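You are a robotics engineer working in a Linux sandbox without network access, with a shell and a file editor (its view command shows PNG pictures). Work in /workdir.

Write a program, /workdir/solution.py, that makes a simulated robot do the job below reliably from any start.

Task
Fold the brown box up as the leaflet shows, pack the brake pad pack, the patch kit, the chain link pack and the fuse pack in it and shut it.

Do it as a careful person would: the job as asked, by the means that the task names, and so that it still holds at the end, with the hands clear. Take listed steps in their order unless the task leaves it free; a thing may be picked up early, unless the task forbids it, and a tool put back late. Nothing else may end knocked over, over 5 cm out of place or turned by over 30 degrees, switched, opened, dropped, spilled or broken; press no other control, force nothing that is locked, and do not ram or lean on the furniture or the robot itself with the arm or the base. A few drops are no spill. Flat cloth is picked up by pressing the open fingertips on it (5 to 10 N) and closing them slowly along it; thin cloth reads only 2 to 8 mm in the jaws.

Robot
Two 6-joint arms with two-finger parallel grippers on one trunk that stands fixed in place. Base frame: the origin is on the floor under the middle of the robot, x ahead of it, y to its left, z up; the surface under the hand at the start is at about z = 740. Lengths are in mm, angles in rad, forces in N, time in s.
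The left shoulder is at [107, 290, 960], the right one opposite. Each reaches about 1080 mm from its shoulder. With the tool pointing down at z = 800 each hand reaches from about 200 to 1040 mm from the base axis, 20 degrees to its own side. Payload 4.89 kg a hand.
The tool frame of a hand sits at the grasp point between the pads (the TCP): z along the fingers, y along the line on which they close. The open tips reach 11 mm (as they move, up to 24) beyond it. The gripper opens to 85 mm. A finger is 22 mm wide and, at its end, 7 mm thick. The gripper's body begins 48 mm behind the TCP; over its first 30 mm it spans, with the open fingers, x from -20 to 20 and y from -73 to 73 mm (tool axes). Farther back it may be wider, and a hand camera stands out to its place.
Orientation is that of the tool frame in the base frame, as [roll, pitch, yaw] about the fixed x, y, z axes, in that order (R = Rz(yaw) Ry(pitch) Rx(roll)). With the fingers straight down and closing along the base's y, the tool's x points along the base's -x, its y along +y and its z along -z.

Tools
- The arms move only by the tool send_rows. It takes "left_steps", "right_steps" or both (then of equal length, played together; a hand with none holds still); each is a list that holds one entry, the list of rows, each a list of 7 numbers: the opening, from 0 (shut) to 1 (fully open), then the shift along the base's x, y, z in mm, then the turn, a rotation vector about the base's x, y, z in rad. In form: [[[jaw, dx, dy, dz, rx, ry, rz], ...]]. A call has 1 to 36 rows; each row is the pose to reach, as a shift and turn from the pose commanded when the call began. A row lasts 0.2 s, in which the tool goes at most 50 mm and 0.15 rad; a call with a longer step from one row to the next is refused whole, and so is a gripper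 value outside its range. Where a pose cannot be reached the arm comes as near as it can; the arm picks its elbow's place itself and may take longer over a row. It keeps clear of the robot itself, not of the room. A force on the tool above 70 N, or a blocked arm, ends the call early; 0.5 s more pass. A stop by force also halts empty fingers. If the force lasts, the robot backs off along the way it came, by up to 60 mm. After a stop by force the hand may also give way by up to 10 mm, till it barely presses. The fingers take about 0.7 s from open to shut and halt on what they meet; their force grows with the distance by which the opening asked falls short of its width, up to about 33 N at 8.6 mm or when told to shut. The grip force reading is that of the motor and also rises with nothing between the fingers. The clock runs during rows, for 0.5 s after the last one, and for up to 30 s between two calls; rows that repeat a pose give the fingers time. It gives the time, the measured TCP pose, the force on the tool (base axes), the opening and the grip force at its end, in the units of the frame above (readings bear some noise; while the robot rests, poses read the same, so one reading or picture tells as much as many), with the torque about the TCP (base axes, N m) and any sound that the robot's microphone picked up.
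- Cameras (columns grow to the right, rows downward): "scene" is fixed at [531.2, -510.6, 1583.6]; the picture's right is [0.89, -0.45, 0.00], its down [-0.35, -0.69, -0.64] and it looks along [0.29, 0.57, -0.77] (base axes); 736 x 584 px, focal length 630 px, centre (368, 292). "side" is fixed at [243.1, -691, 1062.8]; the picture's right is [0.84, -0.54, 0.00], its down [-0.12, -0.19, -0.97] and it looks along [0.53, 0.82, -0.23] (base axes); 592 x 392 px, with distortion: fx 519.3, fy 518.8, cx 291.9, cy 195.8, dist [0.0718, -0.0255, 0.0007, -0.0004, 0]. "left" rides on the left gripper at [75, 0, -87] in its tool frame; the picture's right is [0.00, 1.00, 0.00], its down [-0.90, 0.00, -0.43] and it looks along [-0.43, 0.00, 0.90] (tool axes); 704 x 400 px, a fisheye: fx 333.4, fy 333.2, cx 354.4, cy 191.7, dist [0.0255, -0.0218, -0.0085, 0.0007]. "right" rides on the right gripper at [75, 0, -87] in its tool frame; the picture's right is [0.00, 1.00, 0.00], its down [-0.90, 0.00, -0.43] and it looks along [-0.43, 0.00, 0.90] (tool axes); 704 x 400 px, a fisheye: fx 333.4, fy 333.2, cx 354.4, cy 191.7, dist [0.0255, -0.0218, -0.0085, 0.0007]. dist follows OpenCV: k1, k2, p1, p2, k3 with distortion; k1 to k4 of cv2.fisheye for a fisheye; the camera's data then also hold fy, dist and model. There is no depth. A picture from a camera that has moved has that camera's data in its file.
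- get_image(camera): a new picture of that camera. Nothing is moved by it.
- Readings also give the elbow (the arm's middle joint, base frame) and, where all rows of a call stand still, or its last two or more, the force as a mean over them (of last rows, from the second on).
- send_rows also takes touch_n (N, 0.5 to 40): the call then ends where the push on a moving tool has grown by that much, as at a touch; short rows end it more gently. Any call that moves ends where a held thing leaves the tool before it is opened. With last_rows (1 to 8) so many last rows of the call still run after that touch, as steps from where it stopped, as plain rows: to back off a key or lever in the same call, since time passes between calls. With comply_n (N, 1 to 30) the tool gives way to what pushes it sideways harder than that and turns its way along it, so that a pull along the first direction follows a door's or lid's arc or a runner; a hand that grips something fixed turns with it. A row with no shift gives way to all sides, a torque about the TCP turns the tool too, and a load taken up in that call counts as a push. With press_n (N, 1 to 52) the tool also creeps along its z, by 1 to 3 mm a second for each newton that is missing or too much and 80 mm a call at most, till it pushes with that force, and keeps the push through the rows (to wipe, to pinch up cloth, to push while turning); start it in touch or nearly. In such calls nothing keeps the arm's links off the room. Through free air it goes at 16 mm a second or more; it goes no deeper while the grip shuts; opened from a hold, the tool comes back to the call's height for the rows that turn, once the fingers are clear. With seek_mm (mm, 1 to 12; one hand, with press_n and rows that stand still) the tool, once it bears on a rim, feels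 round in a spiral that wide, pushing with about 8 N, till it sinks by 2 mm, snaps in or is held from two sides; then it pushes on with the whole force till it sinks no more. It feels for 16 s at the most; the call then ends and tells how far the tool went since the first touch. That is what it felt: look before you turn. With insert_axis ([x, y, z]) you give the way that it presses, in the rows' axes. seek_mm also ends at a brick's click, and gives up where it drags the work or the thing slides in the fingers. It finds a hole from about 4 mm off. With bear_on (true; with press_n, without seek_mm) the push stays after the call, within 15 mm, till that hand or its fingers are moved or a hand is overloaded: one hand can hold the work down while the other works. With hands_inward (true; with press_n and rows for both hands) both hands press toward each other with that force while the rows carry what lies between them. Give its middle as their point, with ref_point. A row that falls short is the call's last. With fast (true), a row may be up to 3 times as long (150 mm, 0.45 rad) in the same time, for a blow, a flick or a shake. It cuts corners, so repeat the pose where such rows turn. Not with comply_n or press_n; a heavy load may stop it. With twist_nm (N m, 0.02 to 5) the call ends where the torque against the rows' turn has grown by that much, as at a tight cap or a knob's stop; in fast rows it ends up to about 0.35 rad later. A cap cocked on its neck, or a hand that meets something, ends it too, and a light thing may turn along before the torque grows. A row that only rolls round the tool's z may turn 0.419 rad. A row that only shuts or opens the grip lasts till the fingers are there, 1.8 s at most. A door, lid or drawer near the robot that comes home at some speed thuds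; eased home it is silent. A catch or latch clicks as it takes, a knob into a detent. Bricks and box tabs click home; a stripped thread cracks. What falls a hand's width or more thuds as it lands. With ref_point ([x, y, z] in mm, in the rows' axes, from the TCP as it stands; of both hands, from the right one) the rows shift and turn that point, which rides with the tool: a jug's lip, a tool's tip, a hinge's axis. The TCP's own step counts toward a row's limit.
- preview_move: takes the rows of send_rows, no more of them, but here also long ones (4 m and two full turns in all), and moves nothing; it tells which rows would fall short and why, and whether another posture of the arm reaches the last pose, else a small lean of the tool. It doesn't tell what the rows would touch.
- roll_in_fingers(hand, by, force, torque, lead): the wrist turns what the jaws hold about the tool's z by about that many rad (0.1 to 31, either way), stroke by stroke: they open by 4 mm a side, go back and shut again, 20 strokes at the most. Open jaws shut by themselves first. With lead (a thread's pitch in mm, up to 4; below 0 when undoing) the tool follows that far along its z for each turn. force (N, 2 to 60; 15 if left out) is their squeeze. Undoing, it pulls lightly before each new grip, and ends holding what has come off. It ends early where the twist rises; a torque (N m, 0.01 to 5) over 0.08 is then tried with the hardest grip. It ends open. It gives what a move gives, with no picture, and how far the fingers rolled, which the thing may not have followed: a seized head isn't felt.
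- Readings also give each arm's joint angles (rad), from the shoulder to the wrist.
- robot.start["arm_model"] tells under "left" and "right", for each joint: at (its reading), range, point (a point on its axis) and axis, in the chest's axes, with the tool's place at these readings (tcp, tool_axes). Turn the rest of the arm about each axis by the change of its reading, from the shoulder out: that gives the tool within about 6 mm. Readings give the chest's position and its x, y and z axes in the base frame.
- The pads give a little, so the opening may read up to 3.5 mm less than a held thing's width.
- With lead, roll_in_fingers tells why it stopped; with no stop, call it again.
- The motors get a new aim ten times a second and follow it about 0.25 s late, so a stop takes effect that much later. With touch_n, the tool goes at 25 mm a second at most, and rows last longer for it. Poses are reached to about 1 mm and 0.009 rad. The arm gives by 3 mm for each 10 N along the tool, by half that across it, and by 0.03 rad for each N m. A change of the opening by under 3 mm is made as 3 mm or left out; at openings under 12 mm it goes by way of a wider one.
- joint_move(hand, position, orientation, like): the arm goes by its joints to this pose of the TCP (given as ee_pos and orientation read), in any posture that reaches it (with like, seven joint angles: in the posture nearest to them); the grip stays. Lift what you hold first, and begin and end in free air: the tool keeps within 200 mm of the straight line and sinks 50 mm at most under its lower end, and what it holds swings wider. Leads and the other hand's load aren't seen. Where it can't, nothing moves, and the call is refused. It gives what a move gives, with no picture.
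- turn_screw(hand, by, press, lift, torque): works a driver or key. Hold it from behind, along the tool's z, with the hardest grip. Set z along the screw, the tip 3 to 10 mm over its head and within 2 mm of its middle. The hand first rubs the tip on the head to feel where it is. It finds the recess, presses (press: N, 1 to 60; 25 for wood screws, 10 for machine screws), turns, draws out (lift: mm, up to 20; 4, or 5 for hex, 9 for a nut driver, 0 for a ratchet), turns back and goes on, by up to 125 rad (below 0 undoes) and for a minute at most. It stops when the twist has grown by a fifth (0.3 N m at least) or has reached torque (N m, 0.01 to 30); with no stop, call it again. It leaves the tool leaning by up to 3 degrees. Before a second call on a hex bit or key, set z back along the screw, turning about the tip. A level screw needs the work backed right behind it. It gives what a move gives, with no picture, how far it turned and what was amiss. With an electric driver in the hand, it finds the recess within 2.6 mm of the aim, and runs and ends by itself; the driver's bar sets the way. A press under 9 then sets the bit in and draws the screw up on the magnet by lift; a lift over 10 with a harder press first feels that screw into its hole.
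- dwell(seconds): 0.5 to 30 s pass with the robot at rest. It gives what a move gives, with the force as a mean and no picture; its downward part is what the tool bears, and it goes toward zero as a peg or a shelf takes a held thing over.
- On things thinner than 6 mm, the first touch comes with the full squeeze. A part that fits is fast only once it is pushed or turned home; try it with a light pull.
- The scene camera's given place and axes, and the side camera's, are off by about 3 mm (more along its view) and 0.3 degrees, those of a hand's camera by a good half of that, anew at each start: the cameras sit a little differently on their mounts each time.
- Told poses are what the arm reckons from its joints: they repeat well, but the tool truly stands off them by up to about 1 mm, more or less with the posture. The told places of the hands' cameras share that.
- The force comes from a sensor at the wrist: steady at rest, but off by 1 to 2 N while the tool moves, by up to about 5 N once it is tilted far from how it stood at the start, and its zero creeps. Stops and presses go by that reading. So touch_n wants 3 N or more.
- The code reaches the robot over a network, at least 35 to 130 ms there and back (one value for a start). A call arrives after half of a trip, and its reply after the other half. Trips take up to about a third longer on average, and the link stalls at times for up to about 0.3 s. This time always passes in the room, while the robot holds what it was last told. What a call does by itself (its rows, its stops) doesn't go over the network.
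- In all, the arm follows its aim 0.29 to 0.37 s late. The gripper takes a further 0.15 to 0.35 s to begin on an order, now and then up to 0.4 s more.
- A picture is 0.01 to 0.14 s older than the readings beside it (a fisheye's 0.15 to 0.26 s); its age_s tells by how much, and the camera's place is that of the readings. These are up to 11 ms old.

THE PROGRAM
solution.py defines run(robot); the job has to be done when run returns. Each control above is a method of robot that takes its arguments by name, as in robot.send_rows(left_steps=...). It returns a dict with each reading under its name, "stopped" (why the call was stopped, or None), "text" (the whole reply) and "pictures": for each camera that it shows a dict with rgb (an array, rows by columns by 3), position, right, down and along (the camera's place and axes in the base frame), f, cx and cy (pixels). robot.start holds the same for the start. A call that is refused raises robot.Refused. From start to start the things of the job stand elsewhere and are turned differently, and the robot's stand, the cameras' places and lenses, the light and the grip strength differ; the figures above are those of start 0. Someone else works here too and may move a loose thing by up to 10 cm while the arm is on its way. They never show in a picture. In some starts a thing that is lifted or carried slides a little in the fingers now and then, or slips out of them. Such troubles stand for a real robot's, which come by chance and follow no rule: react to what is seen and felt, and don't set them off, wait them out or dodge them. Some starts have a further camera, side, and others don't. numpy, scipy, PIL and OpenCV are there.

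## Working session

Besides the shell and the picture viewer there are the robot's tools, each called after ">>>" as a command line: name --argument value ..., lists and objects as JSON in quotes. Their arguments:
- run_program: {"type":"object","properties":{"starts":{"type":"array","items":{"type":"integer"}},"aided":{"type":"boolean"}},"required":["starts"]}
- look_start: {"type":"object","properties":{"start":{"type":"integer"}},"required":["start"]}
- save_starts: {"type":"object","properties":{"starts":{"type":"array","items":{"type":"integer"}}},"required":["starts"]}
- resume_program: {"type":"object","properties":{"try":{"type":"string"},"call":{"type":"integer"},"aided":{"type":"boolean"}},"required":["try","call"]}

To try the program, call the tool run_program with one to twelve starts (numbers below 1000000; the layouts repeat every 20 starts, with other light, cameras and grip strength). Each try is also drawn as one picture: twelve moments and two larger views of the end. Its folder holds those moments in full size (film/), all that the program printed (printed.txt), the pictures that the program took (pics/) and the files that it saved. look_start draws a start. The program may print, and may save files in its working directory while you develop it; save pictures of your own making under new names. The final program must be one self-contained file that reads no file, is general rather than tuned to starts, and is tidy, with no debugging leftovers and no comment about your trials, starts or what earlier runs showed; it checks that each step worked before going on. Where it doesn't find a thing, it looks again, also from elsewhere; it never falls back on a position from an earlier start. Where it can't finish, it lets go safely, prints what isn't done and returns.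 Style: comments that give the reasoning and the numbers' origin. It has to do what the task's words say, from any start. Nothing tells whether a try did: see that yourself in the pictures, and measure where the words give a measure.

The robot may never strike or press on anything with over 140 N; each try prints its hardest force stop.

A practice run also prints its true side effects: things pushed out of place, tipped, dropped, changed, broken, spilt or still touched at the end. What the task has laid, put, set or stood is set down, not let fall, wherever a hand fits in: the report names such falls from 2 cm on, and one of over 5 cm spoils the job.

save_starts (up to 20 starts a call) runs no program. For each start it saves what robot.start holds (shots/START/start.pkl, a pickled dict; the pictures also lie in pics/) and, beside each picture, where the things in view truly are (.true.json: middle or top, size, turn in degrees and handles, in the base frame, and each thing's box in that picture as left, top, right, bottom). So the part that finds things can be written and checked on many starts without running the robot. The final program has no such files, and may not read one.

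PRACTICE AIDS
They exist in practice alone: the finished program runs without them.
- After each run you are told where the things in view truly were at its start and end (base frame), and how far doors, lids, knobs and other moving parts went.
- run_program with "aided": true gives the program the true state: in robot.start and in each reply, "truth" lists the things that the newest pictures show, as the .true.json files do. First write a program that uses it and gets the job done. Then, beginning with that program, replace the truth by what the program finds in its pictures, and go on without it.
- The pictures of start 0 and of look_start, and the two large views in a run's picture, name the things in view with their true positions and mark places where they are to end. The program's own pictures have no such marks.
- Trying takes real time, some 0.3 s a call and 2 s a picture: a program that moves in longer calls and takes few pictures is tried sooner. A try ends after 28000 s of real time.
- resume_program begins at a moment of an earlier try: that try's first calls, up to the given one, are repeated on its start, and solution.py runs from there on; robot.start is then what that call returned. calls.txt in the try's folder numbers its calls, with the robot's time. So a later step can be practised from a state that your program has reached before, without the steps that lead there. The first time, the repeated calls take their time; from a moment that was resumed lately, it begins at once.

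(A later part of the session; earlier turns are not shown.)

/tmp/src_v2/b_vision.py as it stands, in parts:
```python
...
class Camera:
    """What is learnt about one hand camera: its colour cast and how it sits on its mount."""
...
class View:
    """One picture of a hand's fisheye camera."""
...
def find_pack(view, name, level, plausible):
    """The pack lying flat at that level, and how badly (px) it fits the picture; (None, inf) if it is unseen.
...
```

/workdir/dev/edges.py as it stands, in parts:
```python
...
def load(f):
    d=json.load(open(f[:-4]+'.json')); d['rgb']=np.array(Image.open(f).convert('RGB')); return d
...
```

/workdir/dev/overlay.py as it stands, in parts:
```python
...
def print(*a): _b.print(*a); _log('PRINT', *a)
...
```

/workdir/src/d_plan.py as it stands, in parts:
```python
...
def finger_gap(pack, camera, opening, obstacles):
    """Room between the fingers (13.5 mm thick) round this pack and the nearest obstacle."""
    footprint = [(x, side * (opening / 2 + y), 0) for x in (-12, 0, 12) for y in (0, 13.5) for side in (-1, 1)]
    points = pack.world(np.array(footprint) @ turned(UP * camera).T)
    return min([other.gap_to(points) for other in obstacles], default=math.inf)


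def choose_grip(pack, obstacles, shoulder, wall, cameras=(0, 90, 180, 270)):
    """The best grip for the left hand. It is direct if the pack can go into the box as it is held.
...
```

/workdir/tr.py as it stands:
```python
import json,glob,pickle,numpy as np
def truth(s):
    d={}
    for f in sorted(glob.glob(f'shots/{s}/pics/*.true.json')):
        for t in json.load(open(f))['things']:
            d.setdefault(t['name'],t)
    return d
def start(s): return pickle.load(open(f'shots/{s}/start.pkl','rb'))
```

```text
truly, at the end (base frame, mm): brown box middle [509.0, 153.0, 741.0], turned -176.0 degrees; brake pad pack middle [471.0, 120.0, 753.0], turned 5.0 degrees; brown box inside top [509.0, 151.0, 743.0], turned -176.0 degrees; patch kit middle [542.0, 193.0, 753.0], turned 5.0 degrees; chain link pack middle [469.0, 188.0, 752.0], turned -175.0 degrees; fuse pack middle [549.0, 127.0, 752.0], turned 5.0 degrees; brown box wall top middle [503.0, 236.0, 790.0], turned to 91.7 degrees (shut 90.0, open 0.0); brown box right front ear middle [436.0, 231.0, 766.0], turned to 89.6 degrees (shut 90.0, open 0.0); brown box front wall middle [503.0, 240.0, 766.0], turned to 89.4 degrees (shut 90.0, open 0.0); brown box inner wall middle [503.0, 233.0, 766.0], turned to 87.5 degrees (shut 90.0, open 0.0); brown box lid flap middle [504.0, 228.0, 766.0], turned to 85.6 degrees (shut 90.0, open 0.0); brown box lid middle [510.0, 146.0, 788.0], turned to 94.1 degrees (shut 90.0, open 0.0); brown box left front ear middle [570.0, 241.0, 766.0], turned to 89.6 degrees (shut 90.0, open 0.0); brown box right lid wing middle [418.0, 142.0, 769.0], turned to 91.5 degrees (shut 90.0, open 0.0); brown box right side middle [413.0, 146.0, 766.0], turned to 90.2 degrees (shut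 90.0, open 0.0); brown box back wall middle [515.0, 66.0, 766.0], turned to 87.5 degrees (shut 90.0, open 0.0)
truly, parts that move: brown box back wall turns from 90 (shut) to 0 (open) degrees: -0 at the start, -1.7 to 90.5 on the way, 87.5 at the end; brown box left back ear turns from 90 (shut) to 0 (open) degrees: 0 at the start, -52.8 to 152.5 on the way, 89.5 at the end; brown box left side turns from 90 (shut) to 0 (open) degrees: 0 at the start, 0 to 153.1 on the way, 90.4 at the end; brown box lid turns from 90 (shut) to 0 (open) degrees: 0 at the start, -0.4 to 94.1 on the way, 94.1 at the end; brown box left lid wing turns from 90 (shut) to 0 (open) degrees: 0 at the start, 0 to 159 on the way, 92.9 at the end; brown box right back ear turns from 90 (shut) to 0 (open) degrees: 0 at the start, -47.9 to 152 on the way, 89.5 at the end; brown box right side turns from 90 (shut) to 0 (open) degrees: 0 at the start, 0 to 151.6 on the way, 90.2 at the end; brown box inner wall turns from 90 (shut) to 0 (open) degrees: -0 at the start, -0 to 138.9 on the way, 87.5 at the end
pack the chain link pack: the chain link pack is not in the fingers
The box is folded, packed and shut.
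```

```bash
cd /workdir
ls runs/050_start6022/pics | tail -60 | tr '\n' ' '; echo; sed -n '225,300p' runs/050_start6022/calls.txt | cut -c1-220
```

```text
339_left.json 339_left.png 340_right.json 340_right.png 342_left.json 342_left.png 344_left.json 344_left.png 346_left.json 346_left.png 348_left.json 348_left.png 357_left.json 357_left.png 358_right.json 358_right.png 360_left.json 360_left.png 362_left.json 362_left.png 364_left.json 364_left.png 366_left.json 366_left.png 374_left.json 374_left.png 375_right.json 375_right.png 378_left.json 378_left.png 380_left.json 380_left.png 382_left.json 382_left.png 384_left.json 384_left.png 392_left.json 392_left.png 393_right.json 393_right.png 395_left.json 395_left.png 397_left.json 397_left.png 399_left.json 399_left.png 401_left.json 401_left.png 410_left.json 410_left.png 411_right.json 411_right.png 413_left.json 413_left.png 415_left.json 415_left.png 417_left.json 417_left.png 419_left.json 419_left.png 
225 581.8 s send_rows
226 581.9 s get_image
227 585.8 s send_rows
228 587.9 s send_rows
229 590.4 s send_rows
230 592.5 s send_rows
231 594.3 s send_rows
232 599.4 s send_rows
233 601.9 s dwell
234 604.2 s send_rows
235 608.5 s send_rows
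236 615.1 s dwell
237 617.2 s send_rows
238 619.9 s send_rows
239 619.9 s get_image
240 621.3 s send_rows
241 625.4 s send_rows
242 627.1 s send_rows
243 631.2 s send_rows
244 634.8 s send_rows
245 636.7 s send_rows
246 636.8 s get_image
247 641.2 s send_rows
248 643.4 s send_rows
249 645.9 s send_rows
250 648.5 s send_rows
251 650.2 s send_rows
252 655.4 s send_rows
253 657.9 s dwell
254 660.2 s send_rows
255 663.5 s send_rows
256 670.0 s dwell
257 671.8 s send_rows
258 675.9 s send_rows
259 675.9 s get_image
260 677.2 s send_rows
261 681.3 s send_rows
262 683.8 s send_rows
263 687.9 s send_rows
264 691.5 s send_rows
265 693.4 s send_rows
266 693.5 s get_image
267 695.7 s send_rows
268 698.2 s send_rows
269 700.1 s send_rows
270 708.0 s send_rows
271 710.9 s send_rows
272 717.4 s dwell
273 723.3 s send_rows
274 725.4 s send_rows
275 725.5 s get_image
276 726.8 s send_rows
277 730.9 s send_rows
278 733.6 s send_rows
279 733.6 s get_image
280 735.4 s send_rows
281 735.4 s get_image
282 738.6 s send_rows
283 738.7 s get_image
284 740.3 s send_rows
285 741.9 s send_rows
286 745.1 s send_rows
287 746.4 s send_rows
288 748.2 s send_rows
289 750.0 s send_rows
290 752.9 s send_rows
291 752.9 s get_image
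292 753.0 s get_image
293 762.1 s send_rows
294 762.1 s get_image
295 764.0 s send_rows
296 764.0 s get_image
297 765.9 s send_rows
298 766.0 s get_image
299 769.9 s send_rows
300 770.0 s get_image
```

View /workdir/runs/050_start6022/film.png

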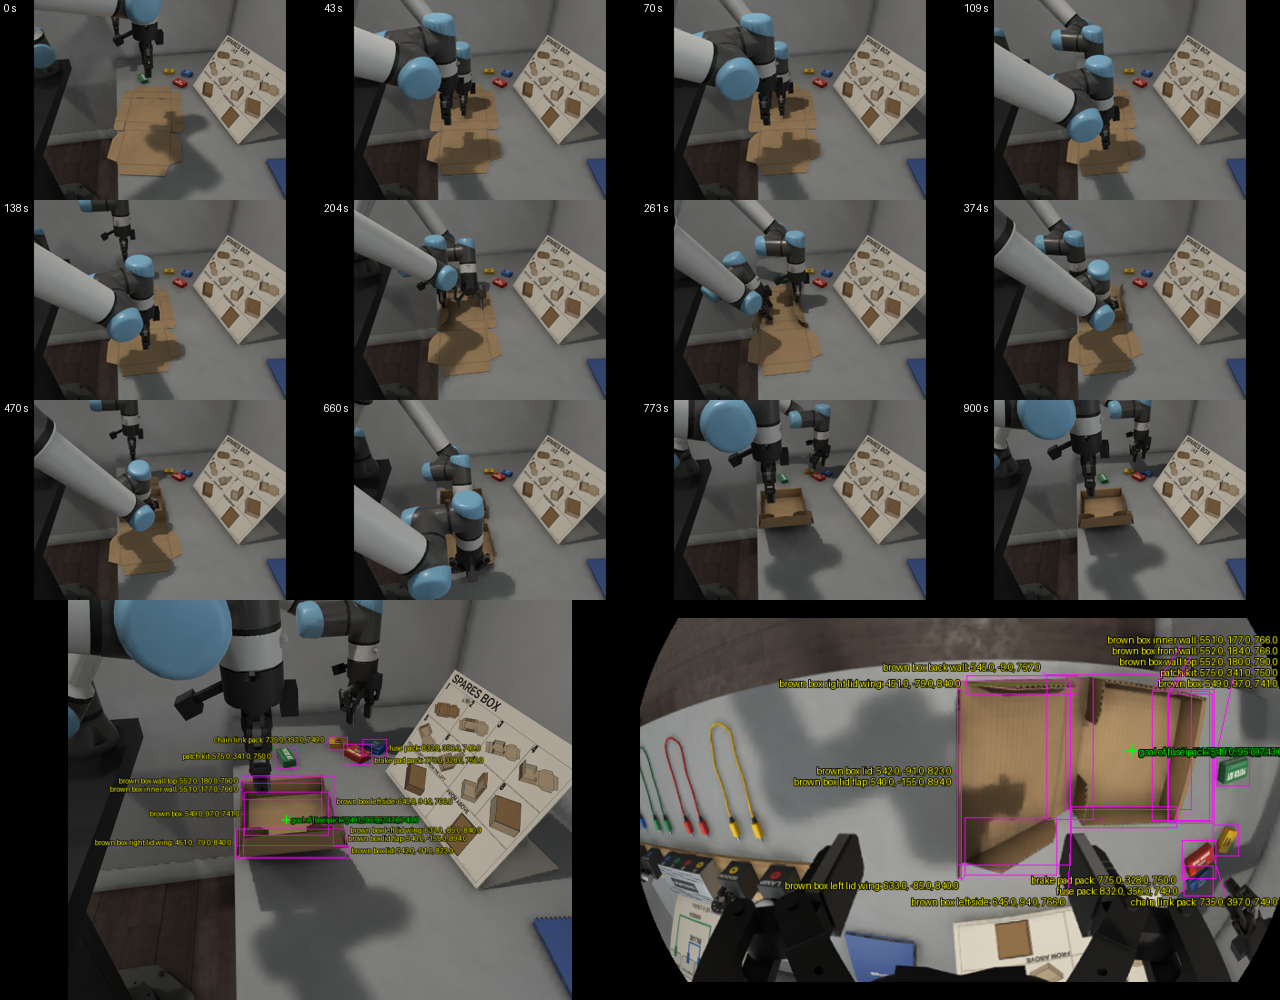

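```bash
cd /workdir && grep -n "PACKS = " -A8 src/a_model.py; ls runs/050_start6022/pics | sed -n '/^31[0-9]\|^32\|^33/p' | grep png | tr '\n' ' '; cat dev/edges.py | head -30; grep -n "class Pack" -A32 src/a_model.py
```

```text
106:PACKS = {
107-    'brake pad pack': ((66, 46, 20), {(R, G): 0.5, (R, B): 0.5}),
108-    'patch kit': ((72, 36, 21), {(G, R): 0.4, (G, B): 0.1}),
109-    'chain link pack': ((54, 38, 18), {(R, B): 0.75, (G, B): 0.65}),
110-    'fuse pack': ((56, 40, 19), {(B, R): 0.55, (B, G): 0.3}),
111-}
112-
113-
114-class Frame:
312_right.png 322_right.png 327_left.png 329_left.png 331_left.png 339_left.png import sys,glob,json,re; sys.path[:0]=['.','dev']
from PIL import Image
exec(''.join(open(f).read() for f in sorted(glob.glob('src/*.py'))))
EDGE=[525,375,425,525,375,325,430,330,525,375,325,525,425,525,430,480,375,480,425,325]
WALL=[600,600,650,600,700,650,700,650,650,600,700,650,650,600,600,600,700,600,600,600]
def load(f):
    d=json.load(open(f[:-4]+'.json')); d['rgb']=np.array(Image.open(f).convert('RGB')); return d
def first(r):
    fs=[f for f in sorted(glob.glob(r+'/pics/*.png')) if not f.split('/')[-1].startswith('000')][:2]
    P=[load(f) for f in fs]
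    return [View(p,Camera(p)) for p in P]
def one(r):
    n=int(r.split('start')[-1])%20; views=first(r)
    fit=fit_box(views, spot_box(views, Box(TABLE.world((650, 50, 0)), 0), 400, 180), {}, level=True); b=fit.box
    e,c=find_table_edge(views, 0, np.arange(b.origin[0] - 60, 200, -2.5),np.arange(-400, 560, 10.0), b.origin[2])
    w,cw=find_table_edge(views,1,np.arange(WALL[n]-100,900,2.5),np.arange(EDGE[n],EDGE[n]+500,10.),b.origin[2])
    return '%s n=%2d box %s share %.2f edge %.0f (true %d) c %.3f | wall %.0f (%d) c %.3f'%(r[5:],n,b.origin.round(),fit.share,e,EDGE[n],c,w+20,WALL[n],cw)
if __name__=='__main__':
    from multiprocessing import Pool
    for l in Pool(2).map(one,sorted(glob.glob('runs/041_*')+glob.glob('runs/043_*'))): print(l)
163:class Pack(Frame):
164-    """A pack that lies flat: the origin under its middle, `size` along its own axes."""
165-
166-    def __init__(self, origin, yaw, size):
167-        super().__init__(origin, yaw)
168-        self.size = np.array(size, float)
169-
170-    def corners(self):
171-        return self.world((BLOCK + UP / 2) * self.size)
172-
173-    def gap_to(self, points):
174-        """How far the nearest of these points lies outside the pack, seen from above."""
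175-        outside = np.abs(self.local(points)[:, :2]) - self.size[:2] / 2
176-        return (np.linalg.norm(np.maximum(outside, 0), axis=1) + np.minimum(outside.max(axis=1), 0)).min()
```

View /workdir/runs/050_start6022/pics/331_left.png

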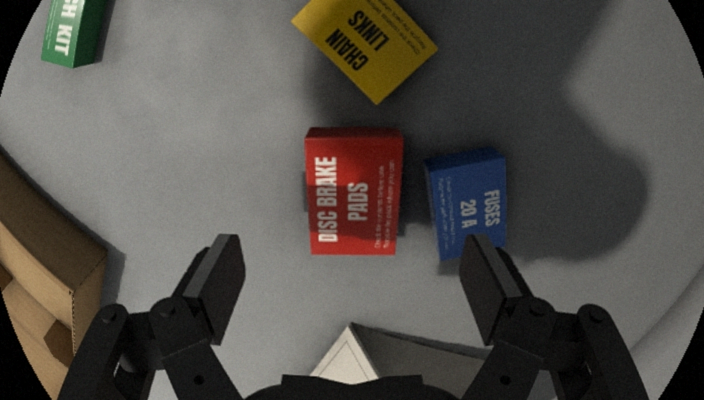

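```bash
cd /workdir && cat > /tmp/g.py <<'EOF'
import sys; sys.path[:0]=['.','dev']
from edges import *
from tr import start
r='runs/050_start6022/pics/'
cam=Camera(load(r+'327_left.png'))
packs={}
for f in ('327','329','331'):
    v=View(load(r+f+'_left.png'),cam)
    for k in PACKS:
        p,e=find_pack(v,k,740,lambda m:m[0]<1000)
        print(f,k,None if p is None else (p.origin.round(1),round(p.yaw,1)),round(e,2))
        if e<1.5 and f!='331': packs[k]=p
S=start(2); sh=np.array(S['arm_model']['left']['point'][0][:2])
p=packs['brake pad pack']; obs=[q for k,q in packs.items() if k!='brake pad pack']
for c in (0,90,180,270):
    w=p.size[0 if c%180 else 1]
    print(c,[round(finger_gap(p,c,w+12,[o]),1) for o in obs])
g=choose_grip(p,obs,sh,650); print(g)
EOF
python3 /tmp/g.py
```

```text
327 brake pad pack (array([773.4, 327.2, 740. ]), np.float64(122.8)) 0.41
327 patch kit None inf
327 chain link pack (array([734.1, 395.5, 740. ]), np.float64(168.0)) 0.33
327 fuse pack (array([828. , 354.6, 740. ]), np.float64(135.5)) 0.29
329 brake pad pack (array([773.2, 327.5, 740. ]), np.float64(123.0)) 0.22
329 patch kit None inf
329 chain link pack (array([734. , 396.2, 740. ]), np.float64(168.2)) 0.42
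329 fuse pack (array([829.2, 355.7, 740. ]), np.float64(135.1)) 0.28
331 brake pad pack (array([772.8, 330.1, 740. ]), np.float64(122.5)) 0.95
331 patch kit (array([564. , 322.4, 740. ]), np.float64(14.2)) 5.67
331 chain link pack (array([734.2, 397.9, 740. ]), np.float64(168.1)) 3.46
331 fuse pack (array([827.8, 358.3, 740. ]), np.float64(136.8)) 0.76
0 [np.float64(39.2), np.float64(-4.5)]
90 [np.float64(-3.1), np.float64(33.7)]
180 [np.float64(39.2), np.float64(-4.5)]
270 [np.float64(-3.1), np.float64(33.7)]
Grip(axes=array([[ 1.,  0.,  0.],
       [ 0., -1.,  0.],
       [ 0.,  0., -1.]]), width=np.float64(46.0), direct=True, cost=np.float64(140.4541635088605))
```

```bash
cd /workdir && tail -45 runs/048_start5039/solution.py; cat runs/048_start5039/printed.txt | cut -c1-260 | tail -40; cat dev/overlay.py
```

```text
             Pin(LEFT, -22, -175, 90, (0, 27)), 160, 90),
            # The flap keeps its spring: that presses it on the front wall and holds the lid shut.
            ('fold the flap', self.fold_panel, 'flap', RIGHT, 270, (0, -298.7),
             Pin(LEFT, 0, -162, 270, (0, 28)), 110, 60),
            ('raise the lid', self.raise_lid, Pin(LEFT, 0, 25, 90, (0, 25), force=25)),
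            *[(f'pack the {name}', self.stow, name) for name in PACKS],
            ('check the contents', self.check_contents),
            ('shut the lid', self.shut),
        ]


def run(robot):
    job = Job(robot)
    steps = job.steps()
    for number, step in enumerate(steps):
        try:
            job.do(*step)
        except Trouble:
            print('Not done:', ', '.join(later[0] for later in steps[number:]))
            try:
                job.let_go()
            except (Trouble, robot.Refused) as trouble:
                print(f'Could not take the hands away: {trouble}')
            return
    print('The box is folded, packed and shut.')


def run(robot):
    job = Job(robot); A = job.arms
    A.aim[RIGHT] = A.aim[RIGHT]._replace(opening=0)
    def say(w):
        print(w, A.tip(RIGHT).round(1), A.force(RIGHT), A.reply['right_joint angles'],
              [l[:230] for l in A.reply['text'].split('\n') if not re.match(r'(left|right)_|t:|chest|right joints', l)])
    say('after call')
    p = A.aim[RIGHT]
    def to(dx, dz): return p._replace(position=p.position + (dx, 0, dz))
    A.move(RIGHT, [to(0, 12)]); A.settle(RIGHT); say('up')
    for dx in (0, -8):
        A.move(RIGHT, [to(dx, 8)]); A.settle(RIGHT)
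        A.move(RIGHT, [to(dx, -4)], step=1, touch_n=3); say('table top')
        A.move(RIGHT, [to(dx, 8)]); A.settle(RIGHT)
    for dx in (-20, -35):
        A.move(RIGHT, [to(dx, 8)]); say('out'); A.settle(RIGHT)
        A.move(RIGHT, [to(dx, -6)], step=2, touch_n=4); say('down')
        A.move(RIGHT, [to(dx, 8)]); A.settle(RIGHT)
after call [ 332.4 -291.1  739.5] [ 0.   0.9 -0.3] [-0.017, 0.136, 0.0, 2.712, 2.843, 1.573, -0.091] ['stops so far: 1, the hardest at 70 N', 'stopped in row 4 (right hand): the force on the tool passed its limit at 70 N (the readings are from after the stop);
up [ 331.7 -291.6  751.1] [-0.3  1.  -0.3] [-0.019, 0.072, 0.0, 2.705, 2.773, 1.571, -0.093] ['stops so far: 1, the hardest at 70 N']
table top [ 332.8 -291.   739.4] [0.2 1.1 0.2] [-0.017, 0.136, 0.0, 2.71, 2.845, 1.571, -0.091] ['stops so far: 1, the hardest at 70 N', "stopped in row 12 (right hand): the force on the tool changed by as much as was asked; the commanded pose now lies on the 
table top [ 324.4 -291.6  739.5] [-0.5  0.4  0.2] [-0.021, 0.122, 0.0, 2.733, 2.852, 1.571, -0.094] ['stops so far: 1, the hardest at 70 N', "stopped in row 11 (right hand): the force on the tool changed by as much as was asked; the commanded pose now lies on 
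out [ 313.5 -290.9  747.5] [-0.1  1.4  0.5] [-0.019, 0.054, 0.0, 2.754, 2.805, 1.571, -0.093] ['stops so far: 1, the hardest at 70 N']
down [ 312.4 -291.4  733.2] [-0.3  1.1  0. ] [-0.019, 0.14, 0.0, 2.766, 2.902, 1.571, -0.094] ['stops so far: 1, the hardest at 70 N']
out [ 298.3 -291.   747.9] [-0.6  1.3  0.1] [-0.021, 0.021, 0.0, 2.791, 2.808, 1.571, -0.094] ['stops so far: 1, the hardest at 70 N']
down [ 298.1 -291.   746.8] [-0.4  2.   0.1] [-0.021, 0.026, 0.0, 2.791, 2.813, 1.571, -0.094] ["right hand out of reach, approached as far as the arm can: row 3 (row 3: the arm would meet the robot's body; short by 5.0 mm and 0.0 rad)", 'stops so far: 1, the 


# ================================ DEV OVERLAY ================================
import builtins as _b, pickle as _pk, base64 as _b64, time as _time, traceback as _tb
_LOG = open('log.txt', 'w', buffering=1)
np.set_printoptions(suppress=True, linewidth=200, precision=1)
def _log(*a): _b.print(*a, file=_LOG)
def print(*a): _b.print(*a); _log('PRINT', *a)
_SH = {'right side': 'near side', 'left side': 'far side', 'right front ear': 'near front ear', 'left front ear': 'far front ear', 'right back ear': 'near back ear', 'left back ear': 'far back ear', 'front wall': 'front wall', 'wall top': 'wall top', 'inner wall': 'inner wall', 'back wall': 'back wall', 'lid': 'lid', 'lid flap': 'flap', 'right lid wing': 'near wing', 'left lid wing': 'far wing'}
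_AB = {'near side': 'Sn', 'far side': 'Sf', 'near front ear': 'Enf', 'far front ear': 'Eff', 'near back ear': 'Enb', 'far back ear': 'Efb', 'front wall': 'FW', 'wall top': 'WT', 'inner wall': 'IW', 'back wall': 'BW', 'lid': 'LID', 'flap': 'FL', 'near wing': 'Wn', 'far wing': 'Wf'}
def _tr(rep):
    t = rep.get('truth', [])
    if isinstance(t, dict): t = t['things']
    return {x['name']: x for x in t}
def _truebox(T):
    if 'brown box' not in T: return None
    b = T['brown box']; c = np.array(b['centre'][:2])
    yaw = math.radians(wrapped(b['yaw'] + 180))
    M = {'back wall': (0, -86.5), 'front wall': (0, 86.5), 'left side': (96.5, 0), 'right side': (-96.5, 0)}
    A = [(0, 0)]; Bp = [c]
    for k, m in M.items():
        if 'brown box ' + k in T: A.append(m); Bp.append(T['brown box ' + k]['pivot'][:2])
    A = np.array(A, float); Bp = np.array(Bp, float)
    if len(A) >= 3:
        a = A - A.mean(0); q = Bp - Bp.mean(0)
        y2 = math.atan2((a[:, 0] * q[:, 1] - a[:, 1] * q[:, 0]).sum(), (a * q).sum())
        yaw = float(np.clip(y2, yaw - 0.008, yaw + 0.008))
    Rm = turned(UP * math.degrees(yaw))[:2, :2]
    return Box((*(Bp - A @ Rm.T).mean(0), 740), math.degrees(yaw))
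class _Spy:
    def __init__(s, robot, n0, p0):
        s._r = robot; s.n = n0; s.npic = p0; s.start = robot.start; s.Refused = robot.Refused; s.T = {}; s.folds = {}; s.shown = {}; s.last = robot.start; s.note(robot.start)
    def note(s, rep):
        s.last = rep
        T = _tr(rep); s.now = T; s.T.update(T)
        for k, n in _SH.items():
            if 'brown box ' + k in T: s.folds[n] = T['brown box ' + k]['now']
    def changes(s):
        out = []
        for n, a in s.folds.items():
            if abs(a - s.shown.get(n, 0)) > 1.4: out.append('%s=%.0f' % (_AB[n], a)); s.shown[n] = a
        b = _truebox(s.now)
        if b is not None:
            k = (*b.origin[:2], b.yaw, s.now['brown box'].get('tilt') or 0)
            if np.abs(np.array(k) - s.shown.get('box', (0, 0, 0, 0))).max() > 0.9: out.append('BOX %.0f %.0f y%.1f t%s' % k); s.shown['box'] = k
        return ' '.join(out)
    def __getattr__(s, name):
        f = getattr(s._r, name)
        def g(**kw):
            s.n += 1
            try: rep = f(**kw)
            except s.Refused as e:
                _log('  %d REFUSED %s' % (s.n, e)); raise
            if name == 'get_image': s.npic += 1
            s.note(rep); return rep
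        return g
_move0, _wait0, _see0, _pic0, _seep0, _do0, _mf0 = Arms.move, Arms.wait, Job.see_box, Job.picture, Job.see_pack, Job.do, Job.is_folded
_J = None
def _line(arms, hand, tag):
    r = arms.robot; j = _J
    tip = arms.tip(hand); f = arms.force(hand)
    if j.box is not None: tip = j.box.local(tip); f = f @ j.box.axes
    st = arms.reply.get('stopped'); heard = re.search(r'heard: [^\n]*', arms.reply['text'])
    _log('  %3d %5.1f %s %s tip%s F%s w%.1f %s%s%s' % (r.n, arms.reply['t'], hand[0], tag, tip, f.round(), arms.reply[hand + '_opening'], r.changes(),
         ' TOUCH' if st and 'as was asked' in st else (' STOP ' + st[:150] if st else ''), (' ' + heard.group(0)[:40] if heard else '') + (' pinF%s' % (arms.force(j.pinned.hand) @ j.box.axes).round() if j.pinned and j.pinned.hand != hand and 'lift' in tag else '')))
def _caller():
    for fr in _tb.extract_stack()[::-1]:
        if fr.name not in ('_mv2', '_move', '_wait', '_caller', 'move', 'stay', 'rise', 'travel', '_see', 'look', '_pic', 'wait', '_seep', '<lambda>', '<genexpr>', '<listcomp>'): return '%s:%d' % (fr.name, fr.lineno)
def _move(self, hand, poses, *a, **kw):
    try: return _move0(self, hand, poses, *a, **kw)
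    finally: _line(self, hand, _caller())
def _wait(self, seconds):
    _wait0(self, seconds)
    _log('  %3d %5.1f wait FL%s FR%s %s' % (self.robot.n, self.reply['t'], self.force(LEFT).round(), self.force(RIGHT).round(), self.robot.changes()))
_PICS = []
def _pic(self, hand):
    v = _pic0(self, hand); r = self.robot; tb = _truebox(r.now)
    v.number = r.npic
    _PICS.append(dict(n=r.npic, call=r.n, hand=hand, who=_caller(), box=None if self.box is None else (self.box.origin, self.box.yaw, dict(self.box.folds)),
                      true=None if tb is None else (tb.origin, tb.yaw), folds=dict(r.folds), T=r.now, cast=v.camera.cast, mount=v.camera.mount.copy(),
                      arms={h: tuple(self.arms.measured(h)) for h in OTHER}))
    _pk.dump(_PICS, open('picinfo.pkl', 'wb'))
    return v
_FITS = []
_fit0 = fit_box
def fit_box(*a, **k):
    f = _fit0(*a, **k); _FITS.append(f); return f
def _err(job, box):
    tb = _truebox(job.robot.now)
    return '' if tb is None else 'err %s %.1f' % ((box.origin - tb.origin) @ tb.axes, wrapped(box.yaw - tb.yaw))
def _see(self, views, *a, **k):
    _FITS.clear(); b0 = self.box; t0 = _time.process_time()
    ok = _see0(self, views, *a, **k); f = max(_FITS, key=lambda f: f.matched)
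    _log('  %3d SEE pic%s %s ok=%s n%d sh%.2f sp%.2f %s %.1fs %s' % (self.robot.n, [v.number for v in views], _caller(), ok, f.matched, f.share, f.spread, _err(self, f.box), _time.process_time() - t0, self.robot.changes() + (' shape %.0f %.0f' % (self.box.folds['back wall'], self.box.folds['lid']) if self.box.folds != b0.folds else '')))
    return ok
def _seep(self, name, views, *a, **k):
    ok = _seep0(self, name, views, *a, **k); T = self.robot.T.get(name); p = self.packs.get(name)
    e = '' if T is None or p is None else 'err %s %.1f true %s' % ((p.origin - T['centre'])[:2], wrapped(p.yaw - T['yaw'], 180), self.box.local(T['centre']).round())
    if "dictcomp" not in "".join(f.name for f in _tb.extract_stack()) and "flat = " not in (_tb.extract_stack()[-2].line or "") or (ok and T and np.abs((p.origin - T['centre'])[:2]).max() > 3): _log('  %3d PACK pic%s %s %s ok=%s %s %s' % (self.robot.n, [v.number for v in views], _caller(), name, ok, None if p is None else p.size, e))
    return ok
_ffp0 = find_fallen_pack
def find_fallen_pack(views, name, near):
    t0 = _time.process_time(); f, e = _ffp0(views, name, near); T = _J.robot.T.get(name)
    _log('  %3d FALLEN pic%s %s e%.2f' % (_J.robot.n, [v.number for v in views], name, e), '' if f is None else 'at %s up %s err %s' % (_J.box.local(f.centre), (f.axes[2] * 10).round(), f.centre - T['centre']), 'true tilt', T.get('tilt'), '%.1fs' % (_time.process_time() - t0))
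    return f, e
_SC = []
_sf0 = score_folds
def score_folds(view, cands, name):
    sc = _sf0(view, cands, name); _SC.append('pic%d %.0f m%.2f' % (view.number, cands[sc.argmax()].folds[name], sc[38:43].max() - np.delete(sc, range(35, 47)).max()))
    _PICS[-1]['cands'] = (name, [(c.origin, c.yaw, c.folds) for c in cands]); _pk.dump(_PICS, open('picinfo.pkl', 'wb'))
    return sc
def _mf(self, hand, folds, least):
    _SC.clear(); ok = _mf0(self, hand, folds, least); name = next(iter(folds))
    _log('  %3d FOLD %s %s %s true %s' % (self.robot.n, name, ok, _SC, self.robot.folds.get(name)))
    return ok
def _enc(o):
    if isinstance(o, (Frame, Camera)): return ('OBJ', type(o).__name__, _enc(o.__dict__))
    if isinstance(o, tuple) and hasattr(o, '_fields'): return ('NT', type(o).__name__, [_enc(x) for x in o])
    if isinstance(o, dict): return {k: _enc(v) for k, v in o.items()}
    if isinstance(o, set): return ('SET', sorted(o))
    if isinstance(o, np.ndarray): return ('ARR', o.tolist())
    if isinstance(o, np.generic): return o.item()
    return o
def _dec(o):
    if isinstance(o, tuple) and o and o[0] == 'OBJ':
        x = object.__new__(globals()[o[1]]); x.__dict__.update(_dec(o[2])); return x
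    if isinstance(o, tuple) and o and o[0] == 'NT': return globals()[o[1]](*[_dec(x) for x in o[2]])
    if isinstance(o, tuple) and o and o[0] == 'SET': return set(o[1])
    if isinstance(o, tuple) and o and o[0] == 'ARR': return np.array(o[1])
    if isinstance(o, dict): return {k: _dec(v) for k, v in o.items()}
    return o
_STATES = {}
class _Stop(BaseException): pass
def _do(self, what, *a):
    r = self.robot
    if _RESUME and not _STATES and what != _RESUME['what']: return
    _STATES[what] = dict(what=what, n=r.n, job=_enc({k: v for k, v in self.__dict__.items() if k not in ('robot', 'arms')}), aim=_enc(self.arms.aim), shoulder=_enc(self.arms.shoulder), folds=dict(r.folds))
    _pk.dump(_STATES, open('states.pkl', 'wb'))
    if what == _UNTIL: raise _Stop
    _log('== %s (call %d, t %.0f)' % (what, r.n, self.arms.reply['t']))
    _do0(self, what, *a)
    if what == 'find the blank': _log('   box', self.box.origin, '%.1f' % self.box.yaw, _err(self, self.box), 'place', self.place.origin, '%.1f' % self.place.yaw, 'wall', self.wall)
    if what.startswith('calibrate'): _log('   calib', _err(self, self.box), {h: c.mount.round(2).tolist() for h, c in self.cameras.items()})
    _log('   done:', ' '.join('%s=%.0f' % (_AB[n], a) for n, a in r.folds.items() if abs(a) > 0.7))
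_init0 = Job.__init__
def _init(self, robot):
    global _J
    _J = self
    if _RESUME: robot.start.setdefault('arm_model', {h: {'point': [[*_dec(_RESUME['shoulder'])[h], 0]]} for h in OTHER})
    _init0(self, robot)
    if _RESUME:
        self.__dict__.update(_dec(_RESUME['job'])); self.arms.aim = _dec(_RESUME['aim']); self.arms.shoulder = _dec(_RESUME['shoulder']); robot.folds.update(_RESUME['folds'])
Arms.move, Arms.wait, Job.see_box, Job.picture, Job.see_pack, Job.do, Job.is_folded, Job.__init__ = _move, _wait, _see, _pic, _seep, _do, _mf, _init
_run0 = run
def run(robot):
    spy = _Spy(robot, _RESUME['n'] if _RESUME else 0, 0)
    try: _run0(spy)
    except _Stop: _log('stopped for dev')
    except Exception:
        _log(_tb.format_exc()); raise
    _log('END t %.0f calls %d cpu %.0f' % (_J.arms.reply['t'], spy.n, _time.process_time()))
```

```bash
cd /workdir && sed -n '195,240p' runs/050_start6039/calls.txt | tr '\n' ';'; echo; ls runs/050_start6039/pics | grep png | tr '\n' ' '; head -5 runs/050_start6039/calls.txt
```

```text
195 517.0 s send_rows;196 521.2 s send_rows;197 523.6 s send_rows;198 528.6 s send_rows;199 532.3 s send_rows;200 534.2 s send_rows;201 534.2 s get_image;202 538.2 s send_rows;203 540.4 s send_rows;204 542.9 s send_rows;205 545.1 s send_rows;206 547.0 s send_rows;207 552.1 s send_rows;208 554.7 s dwell;209 557.0 s send_rows;210 561.3 s send_rows;211 567.8 s dwell;212 569.9 s send_rows;213 572.6 s send_rows;214 572.7 s get_image;215 574.0 s send_rows;216 578.2 s send_rows;217 580.8 s send_rows;218 584.9 s send_rows;219 588.5 s send_rows;220 590.4 s send_rows;221 590.5 s get_image;222 595.8 s send_rows;223 598.1 s send_rows;224 600.6 s send_rows;225 602.9 s send_rows;226 604.6 s send_rows;227 609.7 s send_rows;228 612.3 s dwell;229 614.6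 s send_rows;230 617.9 s send_rows;231 624.5 s dwell;232 626.2 s send_rows;233 630.4 s send_rows;234 630.4 s get_image;235 631.7 s send_rows;236 635.8 s send_rows;237 638.1 s send_rows;238 642.2 s send_rows;239 645.9 s send_rows;240 647.8 s send_rows;
000_left.png 000_right.png 000_scene.png 000_side.png 002_right.png 004_left.png 011_right.png 022_left.png 028_right.png 038_left.png 041_left.png 044_left.png 046_left.png 049_right.png 052_right.png 054_right.png 061_right.png 079_right.png 088_left.png 105_left.png 113_right.png 121_right.png 128_right.png 136_left.png 144_left.png 151_left.png 166_left.png 175_left.png 195_left.png 200_right.png 212_left.png 213_right.png 219_right.png 235_right.png 243_right.png 257_right.png 265_right.png 279_right.png 286_right.png 296_right.png 301_left.png 303_left.png 309_left.png 315_left.png 317_left.png 319_left.png 326_left.png 332_left.png 334_left.png 336_left.png 342_left.png 349_left.png 351_left.png 353_left.png 359_left.png 365_left.png 368_left.png 370_left.png 391_left.png 392_right.png 1 2.1 s send_rows
2 2.2 s get_image
3 4.7 s send_rows
4 4.8 s get_image
5 8.1 s send_rows
```

```bash
cd /workdir && sed -n '168,200p' runs/050_start6039/calls.txt | tr '\n' ';'; echo; sed -n '176,196p' runs/046_start5039/calls.txt | tr '\n' ';'; echo;  cat runs/047_start5039/printed.txt | cut -c1-250 | tail; tail -16 runs/047_start5039/solution.py
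```

```text
168 452.9 s send_rows;169 454.2 s send_rows;170 455.5 s send_rows;171 458.7 s send_rows;172 462.6 s send_rows;173 462.6 s get_image;174 462.7 s get_image;175 465.2 s send_rows;176 469.3 s send_rows;177 472.9 s send_rows;178 474.9 s send_rows;179 474.9 s get_image;180 478.6 s send_rows;181 480.9 s send_rows;182 483.4 s send_rows;183 486.2 s send_rows;184 487.4 s send_rows;185 488.5 s send_rows;186 490.2 s send_rows;187 495.3 s send_rows;188 497.9 s dwell;189 500.2 s send_rows;190 504.5 s send_rows;191 511.0 s dwell;192 513.1 s send_rows;193 515.6 s send_rows;194 515.7 s get_image;195 517.0 s send_rows;196 521.2 s send_rows;197 523.6 s send_rows;198 528.6 s send_rows;199 532.3 s send_rows;200 534.2 s send_rows;
176 469.3 s get_image;177 471.9 s send_rows;178 476.0 s send_rows;179 479.6 s send_rows;180 481.6 s send_rows;181 481.6 s get_image;182 485.4 s send_rows;183 487.7 s send_rows;184 490.2 s send_rows;185 492.5 s send_rows;186 493.6 s send_rows;187 494.7 s send_rows;188 496.6 s send_rows;189 501.7 s send_rows;190 504.3 s dwell;191 506.6 s send_rows;192 510.9 s send_rows;193 517.5 s dwell;194 519.6 s send_rows;195 522.1 s send_rows;196 522.2 s get_image;
after call [ 332.4 -291.1  739.5] [ 0.   0.9 -0.3] [-1.4  0.9  4.4] 0.0
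back [ 299.  -291.   745.1] [ 0.6  0.7 -0.7] [-0.5  0.4  2.2] 0.0
False
down [ 299.  -290.8  743.7] [0.8 0.8 0. ] [-0.3  0.3  2.2] 0.0
True
table edge [ 318.1 -291.1  738. ] [-1.4  0.4 -0.3] [ 0.5 -1.  -0.6] 0.0
True
top [ 318.1 -291.2  733.2] [-1.4  0.9  0.1] [ 0.4 -0.4 -0.9] 0.0
            return
    print('The box is folded, packed and shut.')


def run(robot):
    job = Job(robot); A = job.arms
    A.aim[RIGHT] = A.aim[RIGHT]._replace(opening=0)
    def say(w): print(w, A.tip(RIGHT).round(1), A.force(RIGHT), A.force(LEFT), A.measured(RIGHT).opening)
    say('after call')
    p = A.aim[RIGHT]
    def to(dx, dz): return p._replace(position=p.position + (dx, 0, dz))
    A.move(RIGHT, [to(-2, 6), to(-35, 6)]); A.settle(RIGHT); say('back')
    print(A.move(RIGHT, [to(-35, -8)], step=2, touch_n=4)); say('down')
    print(A.move(RIGHT, [to(10, -8)], step=1.5, touch_n=5)); say('table edge')
    A.move(RIGHT, [to(-35, -8), to(-35, 8), to(-5, 8)], step=10); A.settle(RIGHT)
    print(A.move(RIGHT, [to(-5, -6)], step=1, touch_n=4)); say('top')
```

```bash
cd /workdir && sed -n '150,170p' runs/050_start6039/calls.txt | tr '\n' ';'; echo; sed -n '156,176p' runs/046_start5039/calls.txt | tr '\n' ';'; cat runs/047_start5039/calls.txt | tail -8
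```

```text
150 414.2 s send_rows;151 416.7 s send_rows;152 419.2 s dwell;153 420.1 s send_rows;154 424.0 s send_rows;155 425.3 s send_rows;156 427.4 s send_rows;157 427.5 s get_image;158 430.0 s send_rows;159 434.1 s send_rows;160 437.8 s send_rows;161 439.7 s send_rows;162 439.7 s get_image;163 443.5 s send_rows;164 445.7 s send_rows;165 448.2 s send_rows;166 450.5 s send_rows;167 451.7 s send_rows;168 452.9 s send_rows;169 454.2 s send_rows;170 455.5 s send_rows;
156 430.4 s send_rows;157 432.5 s send_rows;158 432.5 s get_image;159 435.1 s send_rows;160 439.2 s send_rows;161 442.9 s send_rows;162 444.8 s send_rows;163 444.8 s get_image;164 448.6 s send_rows;165 450.9 s send_rows;166 453.4 s send_rows;167 455.8 s send_rows;168 456.9 s send_rows;169 458.0 s send_rows;170 459.3 s send_rows;171 460.7 s send_rows;172 462.0 s send_rows;173 465.3 s send_rows;174 469.2 s send_rows;175 469.2 s get_image;176 469.3 s get_image;168 456.9 s send_rows
169 458.0 s send_rows
170 459.3 s send_rows
171 461.4 s send_rows
172 462.7 s send_rows
173 466.6 s send_rows
174 467.9 s send_rows
175 472.4 s send_rows
```

```bash
cd /workdir && ./mk --until "fold the far wing" && cat lg sm
```

```text
#!/bin/bash
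# ./lg RUN[_startS] [grep pattern]
r=${1%%_*}; s=; [[ $1 == *_* ]] && s=${1##*_}
for d in /workdir/runs/$(printf %03d $r)_start${s:-*}; do echo "#### $(basename $d)"
grep -E "${2:-.}" $d/log.txt | sed 's/  */ /g; s/\[ /[/g; s/ \]/]/g; s/\. / /g; s/\.\]/]/g' | cut -c1-200; done
#!/usr/bin/env python3
"""./sm RUN [context lines]: only what is unusual"""
import sys,glob,re
n=sys.argv[1].split('_'); ctx=int(sys.argv[2]) if sys.argv[2:] else 0
for d in sorted(glob.glob('/workdir/runs/%03d_start%s'%(int(n[0]),n[1] if n[1:] else '*'))):
    print('####',d.split('/')[-1]); L=[re.sub(r'\.(?=[ \]])','',re.sub(r' +',' ',l)).replace('[ ','[').replace(' ]',']').strip() for l in open(d+'/log.txt')]
    L=[l for l in L if 'go_home' not in l or 'STOP' in l]; show=set(); slides=0; last=''
    for i,l in enumerate(L):
        if l.startswith('PRINT') and 'packed and shut' not in l: show|=set(range(max(0,i-ctx),i+1))
        if 'STOP' in l or 'REFUSED' in l or 'Error' in l or ('heard' in l and 'click, click' not in l): show.add(i)
        if ' FOLD ' in l and ('False' in l or min(map(float,re.findall(r' m(-?[\d.]+)',l)))<0.03) and 'true 89.' not in l.replace('ear','true 89.ear')[-12:]+'' or (' FOLD ' in l and 'False' in l): show.add(i)
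        m=re.search(r'SEE .* ok=(\w+) n\d+ sh([\d.]+) sp([\d.]+) ?(?:err \[(\S+) (\S+) \S+\] (\S+))?',l)
        if m:
            if 'slide_to' in l: slides+=1
            if m[1]=='False' or float(m[2])<.5 or (m[4] and float(m[3])<1.3 and i>25 and (max(abs(float(m[4])),abs(float(m[5])))>2.9 or abs(float(m[6]))>1)): show.add(i)
        m=re.search(r'PACK .* ok=(\w+) .*?(?:err \[(\S+) (\S+)\] (\S+))',l)
        if ' PACK ' in l and 'survey' not in l and (not m or m[1]=='False' or max(abs(float(m[2])),abs(float(m[3])))>3 or abs(float(m[4]))>3): show.add(i)
        if l.startswith('done'): last=l
    for i in sorted(show): print(L[i][:190])
    print('slides',slides,last,L[-1])
```

>>> run_program --starts '[6039,5039]' --aided true

```text
start 6039: the program ran to its end; ended at 480 s after 178 calls; force stops 0; side effects: spares box lid is still touched; picture: runs/051_start6039/film.png
truly, at the start (base frame, mm): brown box middle [484.0, 29.0, 741.0], turned -144.0 degrees; brake pad pack middle [406.0, 308.0, 750.0], turned -26.0 degrees; brown box inside top [485.0, 27.0, 743.0], turned -144.0 degrees; patch kit middle [569.0, 318.0, 750.0], turned 33.0 degrees; chain link pack middle [576.0, 397.0, 749.0], turned -172.0 degrees; fuse pack middle [716.0, 310.0, 749.0], turned -85.0 degrees; brown box left front ear middle [516.0, 191.0, 741.0], turned to -0.0 degrees (shut 90.0, open 0.0); brown box back wall middle [549.0, -61.0, 741.0], turned to -0.0 degrees (shut 90.0, open 0.0); brown box lid middle [612.0, -147.0, 741.0], turned to 0.0 degrees (shut 90.0, open 0.0); brown box left back ear middle [647.0, 10.0, 741.0], turned to 0.0 degrees (shut 90.0, open 0.0); brown box right back ear middle [451.0, -132.0, 741.0], turned to 0.0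 degrees (shut 90.0, open 0.0); brown box inner wall middle [386.0, 164.0, 741.0], turned to -0.0 degrees (shut 90.0, open 0.0); brown box left lid wing middle [703.0, -85.0, 741.0], turned to 0.0 degrees (shut 90.0, open 0.0); brown box left side middle [582.0, 100.0, 741.0], turned to 0.0 degrees (shut 90.0, open 0.0); brown box right lid wing middle [524.0, -215.0, 741.0], turned to 0.0 degrees (shut 90.0, open 0.0); brown box wall top middle [402.0, 141.0, 741.0], turned to -0.0 degrees (shut 90.0, open 0.0)
truly, at the end (base frame, mm): brown box middle [482.0, -40.0, 742.0], turned -168.0 degrees; brake pad pack middle [406.0, 308.0, 750.0], turned -26.0 degrees; brown box inside top [482.0, -42.0, 743.0], turned -168.0 degrees; patch kit middle [569.0, 318.0, 750.0], turned 33.0 degrees; chain link pack middle [576.0, 397.0, 749.0], turned -172.0 degrees; fuse pack middle [716.0, 310.0, 749.0], turned -85.0 degrees; brown box lid middle [526.0, -253.0, 741.0], turned to 0.1 degrees (shut 90.0, open 0.0); brown box left lid wing middle [635.0, -233.0, 742.0], turned to 0.4 degrees (shut 90.0, open 0.0); brown box lid flap middle [547.0, -352.0, 741.0], turned to 0.3 degrees (shut 90.0, open 0.0); brown box back wall middle [504.0, -149.0, 741.0], turned to -0.1 degrees (shut 90.0, open 0.0); brown box right lid wing middle [437.0, -274.0, 760.0], turned to 91.7 degrees (shut 90.0, open 0.0); brown box left back ear middle [566.0, -108.0, 766.0], turned to 89.4 degrees (shut 90.0, open 0.0); brown box right back ear middle [431.0, -136.0, 766.0], turned to 89.5 degrees (shut 90.0, open 0.0); brown box left side middle [576.0, -20.0, 766.0], turned to 90.5 degrees (shut 90.0, open 0.0); brown box right side middle [388.0, -59.0, 766.0], turned to 90.4 degrees (shut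 90.0, open 0.0); brown box inner wall middle [466.0, 38.0, 766.0], turned to 85.8 degrees (shut 90.0, open 0.0)
truly, parts that move: brown box left front ear turns from 90 (shut) to 0 (open) degrees: -0 at the start, -51.6 to 153.6 on the way, 89.6 at the end; brown box back wall turns from 90 (shut) to 0 (open) degrees: -0 at the start, -0.2 to 0.6 on the way, -0.1 at the end; brown box lid turns from 90 (shut) to 0 (open) degrees: 0 at the start, -0.3 to 0.1 on the way, 0.1 at the end; brown box left back ear turns from 90 (shut) to 0 (open) degrees: 0 at the start, -51.6 to 151.8 on the way, 89.4 at the end; brown box right back ear turns from 90 (shut) to 0 (open) degrees: 0 at the start, -43.6 to 152.2 on the way, 89.5 at the end; brown box inner wall turns from 90 (shut) to 0 (open) degrees: -0 at the start, -0 to 138.5 on the way, 85.8 at the end; brown box left lid wing turns from 90 (shut) to 0 (open) degrees: 0 at the start, 0 to 0.4 on the way, 0.4 at the end; brown box left side turns from 90 (shut) to 0 (open) degrees: 0 at the start, 0 to 152.7 on the way, 90.5 at the end

start 5039: the program ran to its end; ended at 481 s after 176 calls; force stops 0; side effects: spares box lid is still touched; picture: runs/051_start5039/film.png
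truly, at the start (base frame, mm): brown box middle [484.0, 29.0, 741.0], turned -144.0 degrees; brake pad pack middle [406.0, 308.0, 750.0], turned -26.0 degrees; brown box inside top [485.0, 27.0, 743.0], turned -144.0 degrees; patch kit middle [569.0, 318.0, 750.0], turned 33.0 degrees; chain link pack middle [576.0, 397.0, 749.0], turned -172.0 degrees; fuse pack middle [716.0, 310.0, 749.0], turned -85.0 degrees; brown box front wall middle [419.0, 119.0, 741.0], turned to -0.0 degrees (shut 90.0, open 0.0); brown box right side middle [386.0, -42.0, 741.0], turned to 0.0 degrees (shut 90.0, open 0.0); brown box back wall middle [549.0, -61.0, 741.0], turned to -0.0 degrees (shut 90.0, open 0.0); brown box left side middle [582.0, 100.0, 741.0], turned to 0.0 degrees (shut 90.0, open 0.0); brown box wall top middle [402.0, 141.0, 741.0], turned to -0.0 degrees (shut 90.0, open 0.0); brown box right front ear middle [320.0, 49.0, 741.0], turned to -0.0 degrees (shut 90.0, open 0.0); brown box right back ear middle [451.0, -132.0, 741.0], turned to 0.0 degrees (shut 90.0, open 0.0); brown box left front ear middle [516.0, 191.0, 741.0], turned to -0.0 degrees (shut 90.0, open 0.0); brown box inner wall middle [386.0, 164.0, 741.0], turned to -0.0 degrees (shut 90.0, open 0.0); brown box left back ear middle [647.0, 10.0, 741.0], turned to 0.0 degrees (shut 90.0, open 0.0)
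truly, at the end (base frame, mm): brown box middle [481.0, -32.0, 742.0], turned -169.0 degrees; brake pad pack middle [406.0, 308.0, 750.0], turned -26.0 degrees; brown box inside top [481.0, -34.0, 743.0], turned -169.0 degrees; patch kit middle [569.0, 318.0, 750.0], turned 33.0 degrees; chain link pack middle [576.0, 397.0, 749.0], turned -172.0 degrees; fuse pack middle [716.0, 310.0, 749.0], turned -85.0 degrees; brown box lid middle [524.0, -245.0, 741.0], turned to 0.1 degrees (shut 90.0, open 0.0); brown box left lid wing middle [633.0, -227.0, 742.0], turned to 0.4 degrees (shut 90.0, open 0.0); brown box lid flap middle [544.0, -345.0, 741.0], turned to 0.3 degrees (shut 90.0, open 0.0); brown box back wall middle [503.0, -141.0, 741.0], turned to -0.1 degrees (shut 90.0, open 0.0); brown box right lid wing middle [435.0, -267.0, 760.0], turned to 91.9 degrees (shut 90.0, open 0.0); brown box left back ear middle [565.0, -100.0, 766.0], turned to 89.9 degrees (shut 90.0, open 0.0); brown box right back ear middle [430.0, -128.0, 766.0], turned to 89.1 degrees (shut 90.0, open 0.0); brown box left side middle [576.0, -13.0, 766.0], turned to 89.6 degrees (shut 90.0, open 0.0); brown box right side middle [386.0, -51.0, 766.0], turned to 89.7 degrees (shut 90.0, open 0.0); brown box inner wall middle [465.0, 46.0, 766.0], turned to 86.7 degrees (shut 90.0, open 0.0)
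truly, parts that move: brown box front wall turns from 90 (shut) to 0 (open) degrees: -0 at the start, -0.1 to 90.6 on the way, 89.4 at the end; brown box right side turns from 90 (shut) to 0 (open) degrees: 0 at the start, 0 to 152.5 on the way, 89.7 at the end; brown box back wall turns from 90 (shut) to 0 (open) degrees: -0 at the start, -0.4 to 0.8 on the way, -0.1 at the end; brown box left side turns from 90 (shut) to 0 (open) degrees: 0 at the start, 0 to 151.4 on the way, 89.6 at the end; brown box wall top turns from 90 (shut) to 0 (open) degrees: -0 at the start, -1.1 to 94.2 on the way, 92.6 at the end; brown box right front ear turns from 90 (shut) to 0 (open) degrees: -0 at the start, -51.1 to 152.6 on the way, 89.6 at the end; brown box right back ear turns from 90 (shut) to 0 (open) degrees: 0 at the start, -51.1 to 151.6 on the way, 89.1 at the end; brown box left front ear turns from 90 (shut) to 0 (open) degrees: -0 at the start, -46.9 to 152.2 on the way, 89.6 at the end
```

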